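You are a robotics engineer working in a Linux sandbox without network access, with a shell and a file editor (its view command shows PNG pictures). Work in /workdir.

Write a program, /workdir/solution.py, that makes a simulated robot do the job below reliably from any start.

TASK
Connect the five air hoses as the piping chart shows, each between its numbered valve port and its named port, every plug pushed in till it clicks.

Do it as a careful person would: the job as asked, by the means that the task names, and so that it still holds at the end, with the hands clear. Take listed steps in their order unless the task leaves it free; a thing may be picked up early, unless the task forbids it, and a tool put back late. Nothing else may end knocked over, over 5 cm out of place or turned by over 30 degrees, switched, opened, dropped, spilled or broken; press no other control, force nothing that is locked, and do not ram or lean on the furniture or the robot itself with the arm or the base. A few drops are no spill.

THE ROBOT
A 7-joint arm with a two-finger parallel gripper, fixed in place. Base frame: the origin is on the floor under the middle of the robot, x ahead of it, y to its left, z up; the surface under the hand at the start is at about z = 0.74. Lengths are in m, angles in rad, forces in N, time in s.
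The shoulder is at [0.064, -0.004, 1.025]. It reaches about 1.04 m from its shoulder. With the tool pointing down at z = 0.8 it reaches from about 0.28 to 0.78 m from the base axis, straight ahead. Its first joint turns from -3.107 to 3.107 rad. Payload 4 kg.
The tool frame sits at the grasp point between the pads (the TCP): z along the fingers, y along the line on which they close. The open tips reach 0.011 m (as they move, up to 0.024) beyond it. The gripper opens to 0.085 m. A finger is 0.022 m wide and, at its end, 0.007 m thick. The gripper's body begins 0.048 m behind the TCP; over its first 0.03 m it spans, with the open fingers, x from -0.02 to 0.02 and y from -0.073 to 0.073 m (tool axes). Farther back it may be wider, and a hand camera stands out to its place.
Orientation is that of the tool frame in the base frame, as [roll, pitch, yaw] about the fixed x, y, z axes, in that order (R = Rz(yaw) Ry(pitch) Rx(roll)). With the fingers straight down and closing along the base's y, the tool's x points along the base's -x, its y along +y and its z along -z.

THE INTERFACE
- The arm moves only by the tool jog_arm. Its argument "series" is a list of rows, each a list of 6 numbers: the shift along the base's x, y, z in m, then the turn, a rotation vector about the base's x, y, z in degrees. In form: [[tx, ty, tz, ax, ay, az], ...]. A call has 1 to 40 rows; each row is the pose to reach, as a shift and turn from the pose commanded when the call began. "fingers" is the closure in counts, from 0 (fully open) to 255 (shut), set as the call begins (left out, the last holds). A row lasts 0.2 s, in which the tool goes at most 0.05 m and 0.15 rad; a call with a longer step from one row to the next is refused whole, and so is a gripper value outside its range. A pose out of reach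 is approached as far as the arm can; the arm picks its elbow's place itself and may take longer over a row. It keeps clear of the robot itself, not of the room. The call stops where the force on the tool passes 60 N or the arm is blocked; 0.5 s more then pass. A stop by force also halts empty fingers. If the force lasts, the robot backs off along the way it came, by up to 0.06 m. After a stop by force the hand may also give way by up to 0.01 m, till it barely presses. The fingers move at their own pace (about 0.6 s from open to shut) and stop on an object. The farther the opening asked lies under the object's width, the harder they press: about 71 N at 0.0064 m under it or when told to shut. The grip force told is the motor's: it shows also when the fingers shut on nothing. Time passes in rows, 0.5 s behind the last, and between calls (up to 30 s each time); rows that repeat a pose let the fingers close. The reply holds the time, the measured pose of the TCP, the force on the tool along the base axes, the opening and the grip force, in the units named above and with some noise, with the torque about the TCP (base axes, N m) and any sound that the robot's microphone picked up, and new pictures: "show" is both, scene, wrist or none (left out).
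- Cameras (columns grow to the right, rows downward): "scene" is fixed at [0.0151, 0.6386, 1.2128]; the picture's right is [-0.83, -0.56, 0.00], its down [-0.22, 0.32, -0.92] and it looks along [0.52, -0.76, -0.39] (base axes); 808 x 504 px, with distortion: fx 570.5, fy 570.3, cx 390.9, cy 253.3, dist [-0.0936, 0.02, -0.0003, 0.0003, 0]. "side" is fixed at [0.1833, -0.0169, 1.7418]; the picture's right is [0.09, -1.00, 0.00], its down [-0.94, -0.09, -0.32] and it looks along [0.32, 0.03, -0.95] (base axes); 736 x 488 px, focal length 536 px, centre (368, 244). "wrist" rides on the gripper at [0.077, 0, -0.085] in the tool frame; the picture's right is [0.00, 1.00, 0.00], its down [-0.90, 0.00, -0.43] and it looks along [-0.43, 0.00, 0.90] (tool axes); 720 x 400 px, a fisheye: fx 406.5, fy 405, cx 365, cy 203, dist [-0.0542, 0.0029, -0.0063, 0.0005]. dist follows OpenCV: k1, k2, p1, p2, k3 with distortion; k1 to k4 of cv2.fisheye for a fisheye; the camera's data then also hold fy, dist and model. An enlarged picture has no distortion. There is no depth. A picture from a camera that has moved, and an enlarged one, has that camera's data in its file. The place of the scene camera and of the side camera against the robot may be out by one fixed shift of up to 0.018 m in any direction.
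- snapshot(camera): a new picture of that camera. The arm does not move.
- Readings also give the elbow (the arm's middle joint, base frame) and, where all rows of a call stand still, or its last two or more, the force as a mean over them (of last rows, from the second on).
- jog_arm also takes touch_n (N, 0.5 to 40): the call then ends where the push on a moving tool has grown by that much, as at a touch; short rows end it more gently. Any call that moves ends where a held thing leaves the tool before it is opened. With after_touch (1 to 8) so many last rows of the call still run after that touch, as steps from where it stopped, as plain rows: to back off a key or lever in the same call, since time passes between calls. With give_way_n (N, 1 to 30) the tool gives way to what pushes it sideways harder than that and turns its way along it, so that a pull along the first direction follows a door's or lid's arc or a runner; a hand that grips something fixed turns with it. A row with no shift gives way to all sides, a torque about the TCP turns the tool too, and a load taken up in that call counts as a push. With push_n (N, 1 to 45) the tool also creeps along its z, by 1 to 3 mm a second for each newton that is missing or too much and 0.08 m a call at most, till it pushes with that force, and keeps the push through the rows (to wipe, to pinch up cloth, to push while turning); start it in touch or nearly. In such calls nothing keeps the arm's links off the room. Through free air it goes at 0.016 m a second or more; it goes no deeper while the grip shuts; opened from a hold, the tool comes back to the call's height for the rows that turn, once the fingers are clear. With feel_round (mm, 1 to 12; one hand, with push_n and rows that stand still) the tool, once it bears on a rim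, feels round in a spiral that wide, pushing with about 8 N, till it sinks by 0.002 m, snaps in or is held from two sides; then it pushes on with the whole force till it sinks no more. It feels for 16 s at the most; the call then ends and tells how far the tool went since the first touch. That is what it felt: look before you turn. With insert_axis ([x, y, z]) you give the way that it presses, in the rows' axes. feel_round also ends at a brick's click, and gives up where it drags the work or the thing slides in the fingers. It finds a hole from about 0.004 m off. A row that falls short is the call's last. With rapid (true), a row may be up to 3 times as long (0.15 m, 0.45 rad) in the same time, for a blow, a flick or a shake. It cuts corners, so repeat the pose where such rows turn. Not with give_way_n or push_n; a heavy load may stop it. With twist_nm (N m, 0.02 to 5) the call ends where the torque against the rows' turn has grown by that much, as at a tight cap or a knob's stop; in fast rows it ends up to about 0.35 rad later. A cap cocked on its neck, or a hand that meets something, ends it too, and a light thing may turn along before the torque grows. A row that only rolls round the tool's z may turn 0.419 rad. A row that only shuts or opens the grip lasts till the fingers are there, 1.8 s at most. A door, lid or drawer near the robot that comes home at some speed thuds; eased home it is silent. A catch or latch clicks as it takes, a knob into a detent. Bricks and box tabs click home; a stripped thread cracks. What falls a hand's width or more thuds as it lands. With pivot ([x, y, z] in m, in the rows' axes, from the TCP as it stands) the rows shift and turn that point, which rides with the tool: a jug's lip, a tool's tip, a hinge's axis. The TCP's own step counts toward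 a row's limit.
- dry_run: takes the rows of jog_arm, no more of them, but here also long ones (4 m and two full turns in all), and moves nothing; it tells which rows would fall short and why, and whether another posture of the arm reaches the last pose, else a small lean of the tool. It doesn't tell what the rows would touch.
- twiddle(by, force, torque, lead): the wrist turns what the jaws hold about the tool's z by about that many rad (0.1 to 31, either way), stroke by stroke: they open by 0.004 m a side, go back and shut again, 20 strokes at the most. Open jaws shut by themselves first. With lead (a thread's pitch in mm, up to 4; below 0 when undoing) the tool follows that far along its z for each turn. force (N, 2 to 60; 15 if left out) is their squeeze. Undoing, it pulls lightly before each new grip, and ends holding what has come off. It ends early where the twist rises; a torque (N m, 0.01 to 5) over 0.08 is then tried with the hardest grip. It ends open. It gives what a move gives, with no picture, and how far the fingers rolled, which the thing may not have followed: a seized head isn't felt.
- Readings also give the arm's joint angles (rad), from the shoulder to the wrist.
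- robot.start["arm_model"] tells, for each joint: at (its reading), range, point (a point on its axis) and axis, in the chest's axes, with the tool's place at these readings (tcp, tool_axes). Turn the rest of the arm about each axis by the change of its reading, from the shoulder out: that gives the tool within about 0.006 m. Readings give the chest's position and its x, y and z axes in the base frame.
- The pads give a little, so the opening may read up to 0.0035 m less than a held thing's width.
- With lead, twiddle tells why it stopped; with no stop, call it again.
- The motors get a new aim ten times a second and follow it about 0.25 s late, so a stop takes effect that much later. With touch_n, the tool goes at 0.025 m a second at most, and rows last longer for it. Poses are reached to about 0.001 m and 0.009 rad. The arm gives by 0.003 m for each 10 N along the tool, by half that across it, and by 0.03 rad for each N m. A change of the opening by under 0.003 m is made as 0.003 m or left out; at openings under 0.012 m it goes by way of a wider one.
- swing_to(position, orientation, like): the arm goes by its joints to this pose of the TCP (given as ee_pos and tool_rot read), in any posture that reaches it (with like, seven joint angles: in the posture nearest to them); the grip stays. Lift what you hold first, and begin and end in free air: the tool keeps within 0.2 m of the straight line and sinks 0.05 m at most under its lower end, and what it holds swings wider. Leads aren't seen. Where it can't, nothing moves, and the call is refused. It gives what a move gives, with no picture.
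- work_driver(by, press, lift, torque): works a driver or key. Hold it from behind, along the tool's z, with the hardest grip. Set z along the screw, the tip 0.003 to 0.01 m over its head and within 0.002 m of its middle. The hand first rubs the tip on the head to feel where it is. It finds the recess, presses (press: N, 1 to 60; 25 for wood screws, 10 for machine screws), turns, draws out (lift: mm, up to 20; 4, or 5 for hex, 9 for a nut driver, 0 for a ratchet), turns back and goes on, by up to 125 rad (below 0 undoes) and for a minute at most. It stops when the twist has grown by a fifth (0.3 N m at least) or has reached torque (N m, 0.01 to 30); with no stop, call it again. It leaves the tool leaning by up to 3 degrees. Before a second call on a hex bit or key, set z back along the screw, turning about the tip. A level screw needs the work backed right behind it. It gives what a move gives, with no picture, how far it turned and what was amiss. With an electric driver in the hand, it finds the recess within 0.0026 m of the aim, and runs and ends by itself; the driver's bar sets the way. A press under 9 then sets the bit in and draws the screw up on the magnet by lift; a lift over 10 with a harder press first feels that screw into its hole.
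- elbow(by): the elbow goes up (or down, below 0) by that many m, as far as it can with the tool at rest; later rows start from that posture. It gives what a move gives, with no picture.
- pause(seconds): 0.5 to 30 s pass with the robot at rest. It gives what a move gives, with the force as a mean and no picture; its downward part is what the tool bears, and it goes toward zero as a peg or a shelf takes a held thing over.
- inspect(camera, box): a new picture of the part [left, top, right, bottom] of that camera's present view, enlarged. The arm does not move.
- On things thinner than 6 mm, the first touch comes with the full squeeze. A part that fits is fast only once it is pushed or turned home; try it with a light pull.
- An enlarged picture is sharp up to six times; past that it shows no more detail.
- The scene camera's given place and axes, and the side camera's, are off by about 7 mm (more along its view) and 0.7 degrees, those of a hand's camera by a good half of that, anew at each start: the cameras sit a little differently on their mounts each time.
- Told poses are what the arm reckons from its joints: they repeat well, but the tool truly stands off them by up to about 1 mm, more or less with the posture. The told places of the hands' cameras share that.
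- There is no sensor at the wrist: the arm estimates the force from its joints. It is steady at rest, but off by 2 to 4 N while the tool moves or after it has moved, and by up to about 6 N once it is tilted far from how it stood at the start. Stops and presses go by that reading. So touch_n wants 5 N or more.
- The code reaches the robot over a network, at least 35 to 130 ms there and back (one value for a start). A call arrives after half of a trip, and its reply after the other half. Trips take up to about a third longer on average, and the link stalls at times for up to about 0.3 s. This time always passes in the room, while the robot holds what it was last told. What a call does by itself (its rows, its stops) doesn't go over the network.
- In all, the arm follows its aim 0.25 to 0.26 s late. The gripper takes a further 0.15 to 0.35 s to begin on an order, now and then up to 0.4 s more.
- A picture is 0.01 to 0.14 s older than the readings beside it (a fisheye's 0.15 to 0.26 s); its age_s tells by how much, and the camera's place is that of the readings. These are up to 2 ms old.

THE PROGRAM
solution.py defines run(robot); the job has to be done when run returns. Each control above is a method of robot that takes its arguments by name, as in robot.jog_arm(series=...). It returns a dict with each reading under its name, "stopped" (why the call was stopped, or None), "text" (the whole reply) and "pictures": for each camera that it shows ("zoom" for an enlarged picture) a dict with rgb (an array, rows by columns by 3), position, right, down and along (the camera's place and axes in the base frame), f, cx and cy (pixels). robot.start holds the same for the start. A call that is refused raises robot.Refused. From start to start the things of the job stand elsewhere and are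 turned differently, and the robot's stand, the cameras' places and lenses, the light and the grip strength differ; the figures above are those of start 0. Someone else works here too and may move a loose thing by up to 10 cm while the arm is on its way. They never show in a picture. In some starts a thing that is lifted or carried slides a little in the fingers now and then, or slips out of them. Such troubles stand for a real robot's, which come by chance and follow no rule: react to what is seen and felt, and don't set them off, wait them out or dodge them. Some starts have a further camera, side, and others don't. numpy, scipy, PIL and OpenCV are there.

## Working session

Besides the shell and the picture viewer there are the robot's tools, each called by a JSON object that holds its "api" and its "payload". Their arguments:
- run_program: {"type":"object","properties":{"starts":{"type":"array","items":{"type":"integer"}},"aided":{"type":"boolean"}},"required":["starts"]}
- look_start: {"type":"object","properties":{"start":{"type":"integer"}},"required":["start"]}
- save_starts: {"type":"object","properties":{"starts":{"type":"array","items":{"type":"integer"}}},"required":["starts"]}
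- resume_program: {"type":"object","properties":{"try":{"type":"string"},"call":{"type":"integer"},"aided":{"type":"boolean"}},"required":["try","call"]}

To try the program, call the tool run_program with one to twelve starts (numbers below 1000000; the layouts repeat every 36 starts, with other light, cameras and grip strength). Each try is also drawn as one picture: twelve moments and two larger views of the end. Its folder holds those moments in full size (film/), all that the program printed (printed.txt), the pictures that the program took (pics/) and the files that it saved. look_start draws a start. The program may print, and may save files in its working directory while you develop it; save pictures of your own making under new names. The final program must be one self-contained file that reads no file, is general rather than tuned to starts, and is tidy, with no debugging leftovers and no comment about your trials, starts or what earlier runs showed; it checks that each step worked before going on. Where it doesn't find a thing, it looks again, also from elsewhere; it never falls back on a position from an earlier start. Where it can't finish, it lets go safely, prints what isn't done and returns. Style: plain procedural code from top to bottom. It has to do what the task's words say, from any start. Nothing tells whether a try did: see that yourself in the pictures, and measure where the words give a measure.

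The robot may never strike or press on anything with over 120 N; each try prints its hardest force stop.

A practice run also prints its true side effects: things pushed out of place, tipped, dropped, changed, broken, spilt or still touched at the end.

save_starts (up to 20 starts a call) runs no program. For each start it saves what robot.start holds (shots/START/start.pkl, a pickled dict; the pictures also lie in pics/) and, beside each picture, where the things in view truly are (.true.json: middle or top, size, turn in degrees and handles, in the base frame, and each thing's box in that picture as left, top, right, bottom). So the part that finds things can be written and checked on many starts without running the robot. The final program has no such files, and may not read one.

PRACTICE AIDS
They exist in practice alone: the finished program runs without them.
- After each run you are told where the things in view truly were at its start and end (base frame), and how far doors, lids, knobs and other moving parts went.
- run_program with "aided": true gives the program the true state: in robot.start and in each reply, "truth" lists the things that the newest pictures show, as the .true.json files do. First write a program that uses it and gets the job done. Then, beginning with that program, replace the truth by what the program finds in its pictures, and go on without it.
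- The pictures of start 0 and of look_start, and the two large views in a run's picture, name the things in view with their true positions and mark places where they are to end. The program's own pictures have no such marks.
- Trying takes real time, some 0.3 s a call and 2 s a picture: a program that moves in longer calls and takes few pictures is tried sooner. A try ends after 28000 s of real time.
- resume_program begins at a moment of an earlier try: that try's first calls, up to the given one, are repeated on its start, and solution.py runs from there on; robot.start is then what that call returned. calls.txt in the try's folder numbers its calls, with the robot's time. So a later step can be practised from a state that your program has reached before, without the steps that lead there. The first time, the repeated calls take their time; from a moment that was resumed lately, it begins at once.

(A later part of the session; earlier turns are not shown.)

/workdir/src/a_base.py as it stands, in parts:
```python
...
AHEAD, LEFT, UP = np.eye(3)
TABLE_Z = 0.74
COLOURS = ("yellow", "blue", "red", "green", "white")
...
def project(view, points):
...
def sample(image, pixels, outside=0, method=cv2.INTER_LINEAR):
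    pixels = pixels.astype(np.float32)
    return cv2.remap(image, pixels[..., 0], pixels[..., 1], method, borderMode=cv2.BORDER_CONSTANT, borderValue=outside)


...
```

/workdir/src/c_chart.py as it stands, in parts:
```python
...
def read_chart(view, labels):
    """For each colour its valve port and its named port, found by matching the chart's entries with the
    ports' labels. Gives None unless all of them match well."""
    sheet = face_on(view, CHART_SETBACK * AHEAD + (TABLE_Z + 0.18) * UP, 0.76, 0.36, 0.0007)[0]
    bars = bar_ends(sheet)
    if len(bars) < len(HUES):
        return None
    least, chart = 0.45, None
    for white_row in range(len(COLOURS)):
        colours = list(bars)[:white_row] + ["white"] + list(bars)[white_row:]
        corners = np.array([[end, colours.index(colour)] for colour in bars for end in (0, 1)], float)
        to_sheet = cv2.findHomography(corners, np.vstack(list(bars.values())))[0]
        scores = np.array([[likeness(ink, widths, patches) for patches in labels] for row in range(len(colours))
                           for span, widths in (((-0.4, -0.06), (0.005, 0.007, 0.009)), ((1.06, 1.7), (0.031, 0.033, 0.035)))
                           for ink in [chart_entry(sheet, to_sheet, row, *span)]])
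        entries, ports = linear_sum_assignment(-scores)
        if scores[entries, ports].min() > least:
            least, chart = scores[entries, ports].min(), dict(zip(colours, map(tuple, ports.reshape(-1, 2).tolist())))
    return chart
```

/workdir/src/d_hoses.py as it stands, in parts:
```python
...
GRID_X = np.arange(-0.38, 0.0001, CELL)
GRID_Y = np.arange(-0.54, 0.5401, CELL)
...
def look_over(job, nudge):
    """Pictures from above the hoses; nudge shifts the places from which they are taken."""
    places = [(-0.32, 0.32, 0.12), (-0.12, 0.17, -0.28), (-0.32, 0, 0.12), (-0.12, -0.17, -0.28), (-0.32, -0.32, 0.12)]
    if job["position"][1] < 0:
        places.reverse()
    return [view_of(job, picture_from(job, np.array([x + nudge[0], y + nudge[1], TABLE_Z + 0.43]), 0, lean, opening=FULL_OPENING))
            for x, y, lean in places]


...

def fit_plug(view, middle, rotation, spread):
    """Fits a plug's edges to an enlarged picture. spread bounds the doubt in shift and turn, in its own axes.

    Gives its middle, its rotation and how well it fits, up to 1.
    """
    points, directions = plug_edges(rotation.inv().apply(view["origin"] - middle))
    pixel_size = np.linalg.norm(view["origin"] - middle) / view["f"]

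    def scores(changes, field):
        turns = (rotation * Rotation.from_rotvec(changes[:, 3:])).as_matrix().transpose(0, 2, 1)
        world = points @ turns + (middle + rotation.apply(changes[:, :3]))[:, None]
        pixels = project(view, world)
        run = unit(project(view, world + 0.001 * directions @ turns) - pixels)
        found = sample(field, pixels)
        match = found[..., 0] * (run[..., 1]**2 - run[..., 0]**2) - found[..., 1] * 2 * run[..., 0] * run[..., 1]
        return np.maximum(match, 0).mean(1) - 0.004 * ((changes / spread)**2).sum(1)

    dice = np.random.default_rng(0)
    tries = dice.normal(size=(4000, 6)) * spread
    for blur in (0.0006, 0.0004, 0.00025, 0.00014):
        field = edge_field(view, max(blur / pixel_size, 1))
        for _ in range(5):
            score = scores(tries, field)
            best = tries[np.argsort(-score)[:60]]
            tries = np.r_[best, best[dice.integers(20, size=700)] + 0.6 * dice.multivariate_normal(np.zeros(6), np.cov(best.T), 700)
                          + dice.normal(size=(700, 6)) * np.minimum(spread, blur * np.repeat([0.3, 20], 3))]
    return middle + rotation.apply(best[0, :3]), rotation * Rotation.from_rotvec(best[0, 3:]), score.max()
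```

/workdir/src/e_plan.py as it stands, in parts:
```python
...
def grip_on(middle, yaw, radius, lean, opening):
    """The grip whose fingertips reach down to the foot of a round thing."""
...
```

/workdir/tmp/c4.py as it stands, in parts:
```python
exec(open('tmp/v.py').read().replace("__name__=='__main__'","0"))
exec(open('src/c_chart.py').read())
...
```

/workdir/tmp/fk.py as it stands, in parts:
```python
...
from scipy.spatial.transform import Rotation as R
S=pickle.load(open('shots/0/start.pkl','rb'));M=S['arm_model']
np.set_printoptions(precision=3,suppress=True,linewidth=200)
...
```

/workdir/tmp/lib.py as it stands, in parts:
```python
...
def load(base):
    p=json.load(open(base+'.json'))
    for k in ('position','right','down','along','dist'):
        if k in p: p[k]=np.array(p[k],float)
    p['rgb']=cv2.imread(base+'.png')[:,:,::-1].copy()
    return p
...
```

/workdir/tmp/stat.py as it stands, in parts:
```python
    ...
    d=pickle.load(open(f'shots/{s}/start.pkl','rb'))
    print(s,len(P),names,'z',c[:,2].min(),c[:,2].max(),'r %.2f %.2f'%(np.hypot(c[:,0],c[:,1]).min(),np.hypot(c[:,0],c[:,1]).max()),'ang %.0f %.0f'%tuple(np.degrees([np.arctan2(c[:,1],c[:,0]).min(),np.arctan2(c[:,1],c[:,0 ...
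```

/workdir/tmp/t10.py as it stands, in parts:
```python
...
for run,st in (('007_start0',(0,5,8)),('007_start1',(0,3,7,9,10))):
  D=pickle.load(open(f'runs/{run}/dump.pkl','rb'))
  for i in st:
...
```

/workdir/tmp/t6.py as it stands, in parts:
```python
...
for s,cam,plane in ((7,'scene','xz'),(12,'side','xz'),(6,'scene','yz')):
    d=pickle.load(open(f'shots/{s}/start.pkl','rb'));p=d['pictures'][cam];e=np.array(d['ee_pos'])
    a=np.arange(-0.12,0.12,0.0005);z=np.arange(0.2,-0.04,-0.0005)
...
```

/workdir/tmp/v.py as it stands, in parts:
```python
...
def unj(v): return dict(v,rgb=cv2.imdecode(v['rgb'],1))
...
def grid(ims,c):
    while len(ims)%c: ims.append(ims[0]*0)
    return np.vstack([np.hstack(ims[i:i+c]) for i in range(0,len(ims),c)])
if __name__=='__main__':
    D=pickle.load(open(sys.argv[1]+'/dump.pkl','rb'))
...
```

View /workdir/tmp/a.png

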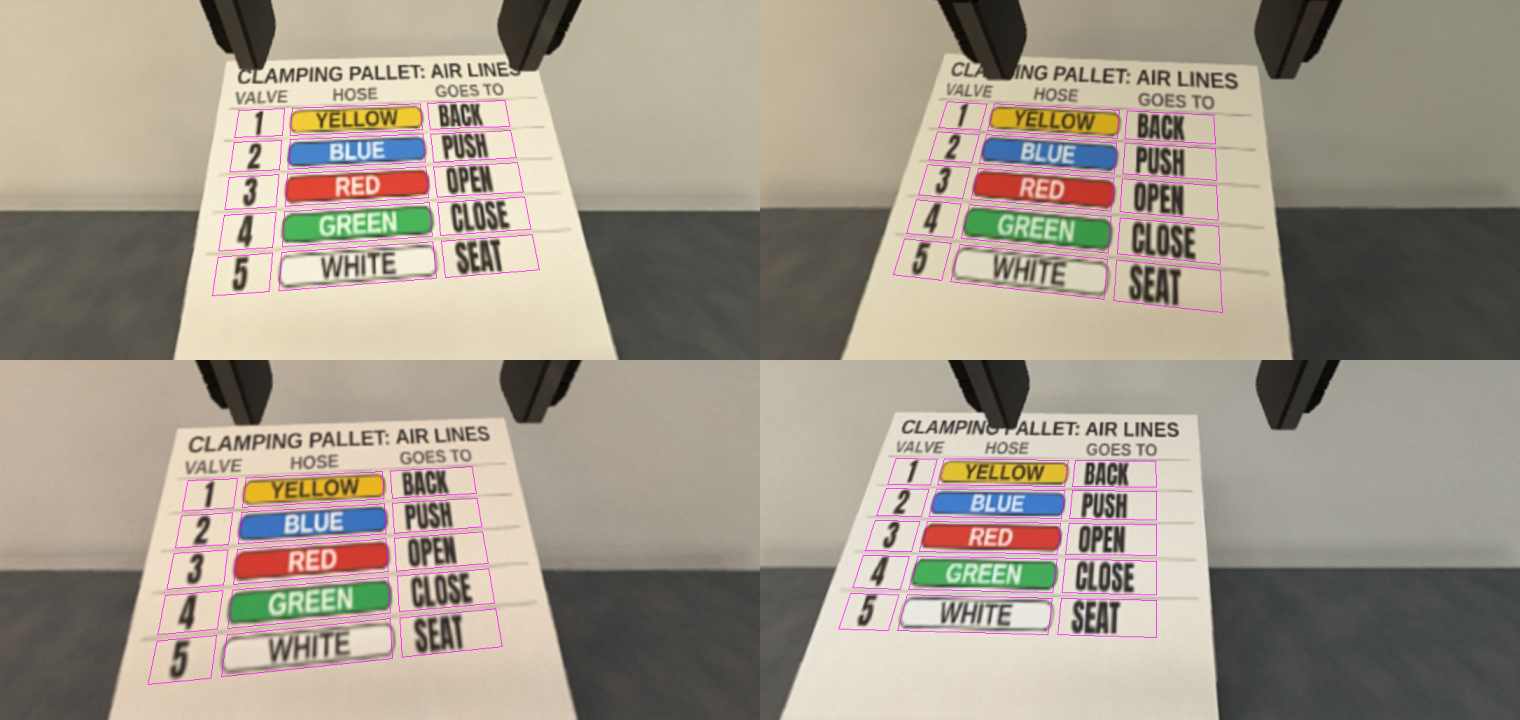

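```bash
cd /workdir && sed -i 's/least, chart = 0.45, None/least, chart = 0.62, None/' src/c_chart.py && for d in runs/007_* runs/009_*; do echo $d $(grep -E "^(choice|push)" $d/log.txt | sed -E "s/choice.*\('([A-Z0-9]+)'.*/\1/; s/push (T|F)[a-z]* max ([0-9]+) cap ([0-9]+).*/\1\2\/\3/" | tr '\n' ' '); done; cat runs/010_start0/printed.txt | head -40 | cut -c1-220; cat > tmp/r1.py <<'EOF'
exec(open('tmp/v.py').read().replace("__name__=='__main__'","0"))
import pickle
np.set_printoptions(precision=3,suppress=True,linewidth=200)
D=pickle.load(open('runs/009_start30/dump.pkl','rb'));job=D['steps'][8]['job']
S=pickle.load(open('shots/30/start.pkl','rb'));M=S['arm_model'];print(np.array(M['point']),M['range'],S['chest position'],M['tcp'])
print(job['origin'],job['turn'].as_euler('xyz'))
for mid,yaw,lean,dz in (([-0.183,0.002,0.748],0.13,0.32,[-10.8,-2.9,62.3]),([-0.209,-0.024,0.748],0.09,0.47,[4.9,-4.2,86]),([-0.2448,-0.028,0.744],0.1,0.1,[0,0,0])):
    g=grip_on(np.array(mid),yaw,0.008,lean,0.024)
    for p in (g['position'],g['position']+np.array(dz)/1000):
        w=job['origin']+job['turn'].apply(p-0.313*g['rotation'].apply(UP))
        print(w,np.linalg.norm(w-np.array(M['point'][1])-S['chest position']),np.hypot(*w[:2]))
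import glob
print([ (s,np.round(np.array(pickle.load(open(f'shots/{s}/start.pkl','rb'))['arm_model']['point'][0]),3)) for s in (0,1,2,3,30)])
EOF
python tmp/r1.py
```

```text
runs/007_start0 SEAT push True -3.1:0,0,0 -1.0:0,0,0 1.2:0,1,0 2.7:0,2,-1 4.5:-2,1,-2 5.0:-3,1,-1 7.6:-3,3,-2 9.2:-5,1,0 10.3:-9,3,0 11.3:-13,3,0 15.3:-11,1,0 15.4:-2,0,-1 lat [-0.1 -0.3] OPEN push True -3.0:0,0,0 -0.6:0,0,0 0.7:0,0,0 2.9:0,0,0 4.3:-1,0,-1 4.8:-3,0,0 5.3:-6,0,0 6.7:-10,0,0 9.8:-9,0,0 10.2:-14,0,3 10.4:-19,0,5 11.5:-23,1,4 11.5:-29,1,6 14.2:-30,3,6 14.5:-33,3,7 14.5:-34,4,8 14.6:-35,6,10 14.7:-36,7,12 14.8:-36,8,12 16.5:-34,8,10 16.7:-2,0,-2 lat [-0.1 -1.9] CLOSE push False -3.1:0,0,0 -1.1:0,-1,0 1.1:-1,0,0 2.5:-1,0,0 3.9:-3,-1,0 4.4:-5,-1,1 5.2:-8,0,2 6.0:-11,0,3 9.0:-8,0,2 9.8:-12,0,4 10.3:-17,1,5 10.7:-21,2,5 11.6:-26,2,5 11.5:-32,3,7 11.7:-34,4,7 11.6:-34,4,8 11.8:-34,6,7 11.7:-34,7,7 11.7:-34,7,8 11.8:-34,9,8 12.3:-35,9,9 12.5:-35,9,8 lat [-0.5 -0.5] push True -3.7:0,0,0 -1.4:0,1,0 0.6:0,1,0 2.3:1,0,0 4.3:0,0,-1 5.1:-2,0,0 5.5:-5,1,0 6.4:-7,0,0 9.8:-6,1,1 10.2:-11,3,3 10.5:-15,3,4 11.1:-20,3,5 11.2:-27,3,6 11.3:-29,3,7 16.7:-28,2,6 16.7:-1,0,0 lat [-0.2 -1.7] 1 push True -3.5:0,0,0 -0.7:0,-1,0 0.9:0,-2,0 2.8:0,-1,0 4.7:0,-1,1 5.7:-2,-2,1 8.1:-4,-1,1 9.5:-4,-1,0 10.7:-8,0,2 11.2:-12,0,4 12.2:-17,-1,6 15.5:-17,-3,5 15.7:-3,-2,0 lat [-0.3 -0.3] 4 push True -2.4:0,0,0 -0.7:1,0,1 1.4:2,0,0 3.4:0,0,-1 4.7:-3,-1,0 5.1:-5,-1,2 5.8:-8,-1,2 9.4:-6,0,2 9.6:-9,0,2 10.2:-14,0,4 11.2:-20,0,5 11.5:-24,-1,5 12.1:-29,0,6 12.1:-34,0,8 15.9:-30,0,5 16.2:-3,0,0 lat [-0.3 -1. ] 2 push True -2.8:0,0,0 -1.2:0,0,1 1.2:-1,0,0 2.7:-1,0,0 4.7:-2,0,0 5.5:-4,0,1 7.7:-4,0,0 9.4:-6,0,0 10.6:-11,0,2 11.5:-16,0,4 15.2:-13,0,2 15.3:-2,0,0 lat [ 0.2 -0.3] BACK push True -3.1:0,0,0 -1.6:1,0,0 0.7:1,0,0 2.8:0,0,0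 4.0:-1,-1,-1 4.7:-2,-1,-1 5.4:-5,-1,0 6.4:-7,-1,0 9.8:-7,-1,1 10.2:-10,-1,2 11.2:-14,-2,4 11.6:-17,-3,3 12.1:-21,-4,4 16.2:-22,-2,5 16.2:-1,3,-3 lat [-0.2 -0.5] 3 push True -3.4:0,0,0 -1.0:1,1,2 1.5:1,1,0 3.5:1,0,0 4.2:0,0,1 5.2:-2,0,2 5.9:-4,0,2 8.7:-4,0,1 10.0:-8,-1,3 10.9:-11,-2,4 12.1:-14,0,6 15.7:-11,0,4 15.7:0,0,0 lat [-0.2 -0.1] 5 push True -3.0:0,0,0 -1.2:0,0,0 1.2:0,0,0 2.5:-2,0,0 4.1:-3,1,1 4.9:-6,0,1 6.0:-9,0,1 8.9:-7,1,1 9.8:-11,1,3 10.5:-14,1,4 11.1:-19,1,6 12.0:-21,2,5 16.0:-18,0,4 16.1:-2,0,-1 lat [ 0.2 -0.3] PUSH push True -2.5:0,0,0 -0.4:0,0,0 1.5:0,0,0 3.3:0,0,0 4.4:-2,0,2 5.3:-4,0,2 6.2:-7,0,3 10.1:-4,1,1 10.3:-8,1,2 11.1:-14,1,4 11.8:-20,0,5 12.3:-24,-1,5 12.4:-30,-2,7 12.6:-35,-2,7 16.7:-32,-4,7 16.9:-3,1,1 lat [-0.1 -1.3]
runs/007_start1 OPEN push True -3.7:0,0,0 -1.4:0,0,0 0.6:0,1,0 1.7:0,1,1 3.6:-1,0,1 4.8:-4,0,3 6.7:-5,0,1 8.8:-7,1,2 9.6:-11,2,4 10.5:-15,1,4 13.3:-14,2,3 14.9:-16,3,6 15.0:-1,2,0 lat [-0.3 0.4] SEAT 1 push True -2.5:0,0,0 -0.9:0,0,0 1.1:0,1,0 2.8:0,0,0 3.9:-2,0,1 6.4:-2,0,0 9.2:-2,-1,0 10.6:-4,-1,0 12.0:-8,-2,1 13.2:-12,-3,4 16.4:-11,-1,4 16.5:-2,0,0 lat [-0.2 -0.2] SEAT push True -3.4:0,0,0 -1.6:0,0,0 0.7:0,0,0 2.7:1,0,1 4.3:0,1,1 5.3:-2,0,2 7.0:-2,1,1 9.4:-3,1,1 10.4:-7,1,2 11.9:-10,2,4 14.6:-10,2,3 14.7:-1,0,0 lat [ 0. -0.4] CLOSE push True -3.0:0,0,0 -1.5:0,0,1 0.7:0,0,0 2.4:-1,-1,0 4.1:-2,0,-1 4.9:-4,0,0 6.0:-7,0,0 8.3:-6,0,0 9.7:-9,0,1 10.4:-13,1,3 11.3:-17,1,3 13.7:-19,0,4 16.0:-20,0,4 16.0:-3,0,0 lat [-0.1 -0.6] 3 push True -2.7:0,0,0 -0.8:0,0,0 0.9:0,0,-1 3.0:0,-1,0 4.7:-1,0,0 5.4:-4,-1,1 6.0:-6,-1,2 7.1:-8,-2,2 10.6:-9,0,2 11.4:-12,0,2 11.7:-17,0,4 12.6:-21,-1,7 16.6:-18,-1,4 16.7:0,0,-1 lat [ 0.1 -0.1] 2 push True -3.3:0,0,0 -1.3:0,0,0 0.6:0,0,1 2.6:0,0,0 4.3:-1,0,0 5.1:-2,0,0 7.4:-3,0,0 9.3:-4,0,1 10.7:-8,0,2 11.2:-11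,0,4 14.6:-11,0,4 14.6:-3,-1,1 lat [0. 0.2] 5 push True -3.5:0,0,0 -1.1:0,0,0 0.5:-1,0,0 2.3:-2,-2,1 3.5:-4,-2,1 4.6:-7,-3,2 7.2:-4,-1,1 8.1:-8,-2,2 9.2:-13,-1,4 9.8:-15,-1,5 14.3:-15,-1,4 14.3:-3,-1,0 lat [ 0.2 -0.4] PUSH push True -3.1:0,0,0 -1.2:0,0,0 0.5:0,0,0 2.5:0,1,0 4.5:-1,0,1 5.6:-3,0,1 6.8:-4,0,1 9.5:-3,0,1 10.3:-7,0,2 11.8:-11,-2,3 14.4:-12,-2,3 15.7:-14,-2,4 15.7:-2,0,0 lat [0.1 0. ] BACK BACK BACK BACK BACK BACK
runs/009_start0 BACK T22/34 1 T15/47 OPEN T27/27 CLOSE T26/29 4 T25/38 2 T25/48 3 T17/37 5 T22/32 SEAT T15/26 PUSH PUSH T16/38
runs/009_start1 CLOSE T20/33 3 T21/48 4 T20/45 5 T15/41 SEAT T15/26 BACK T15/37 2 T14/47 1 T15/45 PUSH T15/47 OPEN OPEN T18/33
runs/009_start26 1 T14/40 OPEN T22/27 2 T24/70 CLOSE T24/28 3 T21/33 4 T16/30 PUSH T10/41 5 T12/30 SEAT T21/26 BACK BACK BACK T13/38
runs/009_start30 1 T16/43 2 T22/58 PUSH T20/47 BACK T15/39 CLOSE T25/29 5 T19/36 SEAT T27/26 4 T20/34 3 OPEN OPEN OPEN OPEN 3 OPEN OPEN OPEN OPEN OPEN OPEN 3 OPEN
runs/009_start33 1 T14/31 OPEN F25/26 T23/28 CLOSE T22/26 5 T18/26 4 4 T14/26 2 T13/28 PUSH T24/35 3 BACK 3 3 3 3 3 3 3 SEAT T28/27 3 T17/28 BACK BACK BACK
runs/009_start7 OPEN F27/26 T30/32 CLOSE F27/26 T30/35 4 T18/30 5 T21/28 1 T27/42 SEAT T16/28 2 T25/33 PUSH T17/33 BACK T22/43 3 T24/29
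[-195.4  252.3  772.8] [14.6 -1.7  4.2] 0.0041
[-189.7  249.6  774.4] [ 6.9 -2.   1.4] 0.0207
[-206.6  248.4  849.4] [14.3 -3.7  1.5] 0.0213
[-200.1  245.   886.1] [23.7 -5.9 -9.4] 0.0204
[[ 0.06   0.    -0.128]
 [ 0.064 -0.004  0.   ]
 [ 0.109  0.029  0.203]
 [ 0.145  0.071  0.406]
 [ 0.284  0.217  0.355]
 [ 0.357  0.289  0.329]
 [ 0.357  0.29   0.162]] [[-3.05433, 3.05433], [-2.19911, 2.19911], [-3.05433, 3.05433], [0.03491, 2.53073], [-3.05433, 3.05433], [-2.04204, 2.04204], [-3.05433, 3.05433]] [0.0, -0.0, 1.0246] [0.3572, 0.2898, 0.0195]
[ 0.564 -0.003  0.   ] [0. 0. 0.]
[ 0.278 -0.015  1.064] 0.21792411655293312 0.27809680838700507
[ 0.267 -0.018  1.126] 0.22762878592803298 0.267487809535963
[ 0.205 -0.041  1.046] 0.14741372345852943 0.20878414869050654
[ 0.21  -0.045  1.132] 0.18579392681986112 0.2144329140406199
[ 0.286 -0.034  1.077] 0.23089580106644159 0.28850812860344843
[ 0.286 -0.034  1.077] 0.23089580106644159 0.28850812860344843
[(0, array([ 0.06 ,  0.   , -0.128])), (1, array([ 0.06 ,  0.   , -0.128])), (2, array([ 0.06 ,  0.   , -0.128])), (3, array([ 0.06 ,  0.   , -0.128])), (30, array([ 0.06 ,  0.   , -0.128]))]
```

```bash
cd /workdir && cat tmp/ik2.py; grep -E "^(choice|lined|ROLL)" runs/009_start7/log.txt runs/009_start33/log.txt | sed -E "s/.*choice.*\('([A-Z0-9]+)'.*/\1/; s/.*lined.*, ([0-9.]+), 'bore.* q /\1 /; s/.*ROLL/ROLL/" | tr '\n' ' '
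```

```text
import numpy as np
from scipy.spatial.transform import Rotation as R
u=lambda v:v/np.linalg.norm(v)
def cap(D,y,lean,roll,sw):
    Rt=R.from_euler('yx',[180-lean,roll],degrees=True);z=Rt.apply([0,0,1])
    p=np.array([D-0.02,y,0.792-1.025]);W=p-0.334*z;d=np.linalg.norm(W);n=W/d
    a=(0.421**2-0.314**2+d*d)/(2*d);r=np.sqrt(max(0.421**2-a*a,0))
    up=u(np.array([0,0,1])-n*n[2]);side=np.cross(n,up)
    E=a*n+r*(up*np.cos(np.radians(sw))+side*np.sin(np.radians(sw)))
    f=u(W-E);a6=u(np.cross(f,z));Mo=np.cross(p-W,[1,0,0]);g=np.cross(0.16*z,[0,0,15])
    return min((9.4-np.sign(Mo@a)*(g@a))/abs(Mo@a) for a in (f,a6)),E[2]+1.025,np.degrees(np.arccos(f@z))
print(cap(0.555,-0.172,16,0,38))
for lean in (17,26):
 for D in (0.5,0.56,0.62):
  for y in (0.4,0.25,0.1,-0.05,-0.2,-0.3,-0.42):
    print(lean,D,'%5.2f'%y,' | '.join(' '.join('%2d'%min(99,cap(D,y,lean,ro,sw)[0]) for ro in (-24,-12,0,12,24)) for sw in (15,30,45,60)))
OPEN 17.6 [-1.206, 1.054, -1.026, 1.534, -2.164, -0.824, -0.047] ROLL -0.4 17.2 [-0.89, 0.845, -0.668, 1.81, -1.637, -0.653, -0.712] CLOSE 17.2 [-1.126, 0.967, -0.946, 1.649, -2.194, -0.721, -0.155] ROLL -0.4 16.9 [-0.716, 0.768, -0.525, 1.883, -1.672, -0.581, -0.84] 4 17.1 [-0.906, 0.855, -0.894, 1.864, -2.058, -0.611, -0.585] 5 16.8 [-0.958, 0.853, -0.845, 1.808, -2.164, -0.595, -0.398] 1 17.1 [-0.545, 0.768, -0.78, 1.944, -2.004, -0.562, -0.981] SEAT 16.9 [-1.15, 1.03, -0.756, 1.288, -2.541, -0.817, 0.386] 2 16.4 [-0.581, 0.716, -0.653, 1.957, -2.154, -0.454, -0.752] PUSH 17.1 [0.045, 0.628, -0.213, 1.939, -2.564, -0.342, -0.724] BACK 17.0 [0.239, 0.679, -0.26, 1.84, -2.443, -0.452, -1.025] 3 26.4 [-0.435, 0.604, -0.215, 2.114, -2.63, 0.002, -0.227] 1 17.6 [0.607, 0.747, -0.379, 1.717, -2.529, -0.485, -0.586] OPEN 16.9 [-0.086, 0.937, -0.625,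 1.412, -2.599, -0.684, 0.145] ROLL -0.4 13.9 [0.271, 0.836, -0.346, 1.578, -2.1, -0.641, -0.459] CLOSE 17.3 [-0.005, 0.887, -0.595, 1.51, -2.576, -0.625, 0.023] 5 16.8 [0.157, 0.819, -0.539, 1.641, -2.527, -0.536, -0.204] 4 4 17.1 [0.314, 0.768, -0.41, 1.684, -2.646, -0.48, -0.202] 2 17.7 [0.513, 0.749, -0.382, 1.716, -2.573, -0.476, -0.456] PUSH 17.6 [0.834, 0.756, -0.319, 1.672, -2.524, -0.518, -0.764] 3 BACK 3 3 3 3 3 3 3 SEAT 16.7 [-0.218, 1.079, -0.778, 1.171, -2.494, -0.873, 0.274] 3 16.6 [0.379, 0.764, -0.45, 1.712, -2.525, -0.482, -0.4] BACK BACK BACK 
```

```bash
cd /workdir && python tmp/ik2.py
```

```text
(np.float64(30.112217279099497), np.float64(1.293079634296342), np.float64(40.12920194769665))
17 0.5  0.40 29 32 40 62 70 | 27 29 34 46 81 | 27 27 30 36 52 | 27 27 28 31 39
17 0.5  0.25 31 37 53 67 27 | 28 32 39 58 99 | 27 28 32 41 63 | 27 27 29 33 42
17 0.5  0.10 35 46 63 31 40 | 30 35 48 65 29 | 28 30 36 49 53 | 27 27 30 37 52
17 0.5 -0.05 42 64 33 29 44 | 33 43 47 29 29 | 29 34 46 35 27 | 27 29 36 41 30
17 0.5 -0.20 55 35 27 36 47 | 40 41 28 28 34 | 33 44 31 27 29 | 30 39 33 28 27
17 0.5 -0.30 46 27 31 41 40 | 47 30 27 32 38 | 42 32 27 28 32 | 38 33 28 27 29
17 0.5 -0.42 30 29 38 40 33 | 32 27 31 38 37 | 32 27 28 33 38 | 32 27 27 30 34
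17 0.56  0.40 30 33 40 56 36 | 29 30 34 45 77 | 29 28 30 36 51 | 29 27 28 31 39
17 0.56  0.25 31 38 53 41 27 | 29 32 40 58 48 | 27 29 33 42 63 | 27 27 29 34 43
17 0.56  0.10 36 48 43 28 32 | 30 36 49 41 27 | 28 31 37 52 37 | 27 28 31 39 49
17 0.56 -0.05 43 45 29 28 38 | 34 45 38 28 29 | 30 36 45 32 27 | 28 31 39 36 29
17 0.56 -0.20 49 31 27 33 42 | 43 36 27 28 33 | 36 39 30 27 29 | 33 40 31 27 27
17 0.56 -0.30 37 27 30 38 41 | 40 29 27 31 36 | 40 31 27 28 32 | 39 31 27 27 29
17 0.56 -0.42 28 29 36 41 35 | 30 27 31 36 38 | 31 27 28 33 38 | 30 27 27 30 35
17 0.62  0.40 37 35 41 42 31 | 37 32 36 46 48 | 37 30 32 38 52 | 37 30 30 33 40
17 0.62  0.25 33 39 44 33 27 | 30 33 41 48 33 | 29 30 34 43 51 | 28 28 30 35 46
17 0.62  0.10 37 47 35 27 29 | 32 38 46 33 27 | 29 32 40 43 31 | 28 29 33 42 38
17 0.62 -0.05 46 37 28 28 34 | 36 44 33 27 28 | 32 39 38 30 27 | 30 34 41 33 28
17 0.62 -0.20 39 29 27 32 38 | 43 32 27 28 32 | 40 34 28 27 29 | 36 36 30 27 27
17 0.62 -0.30 32 27 30 35 40 | 35 28 27 31 35 | 36 29 27 28 32 | 35 30 27 27 30
17 0.62 -0.42 27 29 34 39 39 | 28 27 31 36 39 | 29 27 29 33 39 | 29 27 28 32 39
26 0.5  0.40 29 33 43 71 33 | 28 30 36 50 40 | 27 28 32 40 47 | 28 28 29 33 42
26 0.5  0.25 33 40 59 51 28 | 30 34 43 60 35 | 28 30 35 44 48 | 28 29 30 35 44
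26 0.5  0.10 38 51 85 36 39 | 32 38 51 77 36 | 29 32 37 50 85 | 28 29 31 37 50
26 0.5 -0.05 44 66 99 99 95 | 34 43 68 74 37 | 30 34 45 75 32 | 28 29 35 49 40
26 0.5 -0.20 55 99 29 68 55 | 40 63 35 30 44 | 33 46 40 28 30 | 30 38 41 30 28
26 0.5 -0.30 74 38 45 62 42 | 51 41 28 37 48 | 42 40 28 29 35 | 38 38 29 27 30
26 0.5 -0.42 57 35 59 43 34 | 43 27 35 46 38 | 38 28 29 36 42 | 35 28 28 31 36
26 0.56  0.40 30 33 42 67 61 | 28 30 36 48 63 | 28 28 31 38 55 | 28 27 29 32 40
26 0.56  0.25 33 40 57 99 27 | 29 33 42 62 52 | 28 30 34 43 66 | 28 28 30 34 44
26 0.56  0.10 38 50 84 99 99 | 32 38 51 87 99 | 29 31 38 52 90 | 28 28 31 38 53
26 0.56 -0.05 45 68 71 36 83 | 35 45 72 37 32 | 30 35 48 51 29 | 28 30 37 53 35
26 0.56 -0.20 58 59 28 48 55 | 42 59 31 29 39 | 35 49 36 28 30 | 32 41 37 29 28
26 0.56 -0.30 83 29 37 53 43 | 56 35 28 35 43 | 45 36 28 29 34 | 41 36 29 27 30
26 0.56 -0.42 36 32 48 43 35 | 36 27 34 42 39 | 35 28 29 35 40 | 34 28 28 31 36
26 0.62  0.40 32 34 43 65 99 | 30 31 36 48 81 | 30 29 32 38 54 | 30 28 29 33 41
26 0.62  0.25 33 40 57 94 28 | 30 34 42 62 99 | 28 30 34 44 67 | 28 28 30 35 45
26 0.62  0.10 38 51 79 35 49 | 32 38 53 84 33 | 29 32 39 55 66 | 28 29 33 40 58
26 0.62 -0.05 46 73 36 30 51 | 36 48 53 30 30 | 31 37 52 39 28 | 29 32 40 44 32
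26 0.62 -0.20 64 37 28 39 51 | 46 44 29 29 37 | 38 46 32 27 30 | 35 45 34 28 28
26 0.62 -0.30 49 28 34 44 44 | 48 31 28 33 40 | 45 33 27 29 34 | 42 33 28 28 30
26 0.62 -0.42 30 31 42 43 36 | 32 28 33 40 40 | 32 27 29 35 39 | 32 28 28 32 37
```

```bash
cd /workdir && cat > tmp/o1.py <<'EOF'
exec(open('tmp/v.py').read().replace("__name__=='__main__'","0"))
from scipy.spatial import cKDTree
def heights(points):
    cells = [np.histogram2d(*points[:, :2].T, bins=(GRID_X[::2], GRID_Y[::2]), weights=w)[0] for w in (points[:,2], None)]
    total, count = (ndimage.uniform_filter(c, 3) for c in cells)
    return np.where(count > 0.5, total / np.maximum(count, 0.5), np.nan)
ims=[];pics=[]
for run in ('009_start0','009_start1','009_start7','009_start26','009_start30','009_start33'):
    D=pickle.load(open(f'runs/{run}/dump.pkl','rb'));S=D['steps'][0]
    H={c:heights(p) for c,p in S['hoses'].items()}
    out=[]
    for a,b in itertools.combinations(COLOURS,2):
        d=(H[a]-H[b]);d=d[~np.isnan(d)]
        if len(d): out.append(f"{a[0]}-{b[0]} n={len(d)} over={(d>0.002).sum()} under={(d<-0.002).sum()} mean={d.mean()*1000:.1f}")
    print(run,out)
    P=np.stack(np.broadcast_arrays(np.arange(0.0,-0.36,-0.0012)[:,None],np.arange(0.45,-0.45,-0.0012),TABLE_Z+0.004),-1)
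    vs=[unj(v) for v in S['views']]
    vs=sorted([vs[0],vs[2],vs[4]],key=lambda v:-v['origin'][1])
    T=[sample(v['rgb'],project(v,P)) for v in vs]
    w=P.shape[1]
    ims.append(np.hstack([T[0][:,:w//3],T[1][:,w//3:2*w//3],T[2][:,2*w//3:]])[...,::-1])
cv2.imwrite('tmp/a.png',grid(ims,2))
EOF
python tmp/o1.py
```

```text
009_start0 ['r-w n=121 over=4 under=67 mean=-10.9']
009_start1 ['y-b n=54 over=30 under=13 mean=9.1', 'y-w n=16 over=0 under=7 mean=-2.0', 'r-g n=75 over=48 under=17 mean=4.3']
009_start7 ['y-b n=14 over=0 under=14 mean=-8.4', 'y-g n=65 over=56 under=7 mean=14.1', 'y-w n=20 over=3 under=15 mean=-3.9', 'b-w n=26 over=0 under=14 mean=-2.1', 'r-w n=176 over=87 under=51 mean=2.4']
009_start26 ['y-g n=36 over=0 under=16 mean=-2.3', 'y-w n=33 over=12 under=11 mean=0.1', 'b-w n=46 over=3 under=7 mean=-0.5', 'r-g n=108 over=41 under=57 mean=1.9', 'r-w n=14 over=7 under=3 mean=1.2', 'g-w n=14 over=0 under=7 mean=-1.8']
009_start30 ['r-g n=83 over=43 under=17 mean=2.2', 'r-w n=22 over=0 under=2 mean=-0.8', 'g-w n=2 over=0 under=2 mean=-7.4']
009_start33 ['y-b n=43 over=22 under=16 mean=-0.4', 'r-w n=153 over=64 under=53 mean=0.5', 'g-w n=9 over=0 under=5 mean=-1.5']
```

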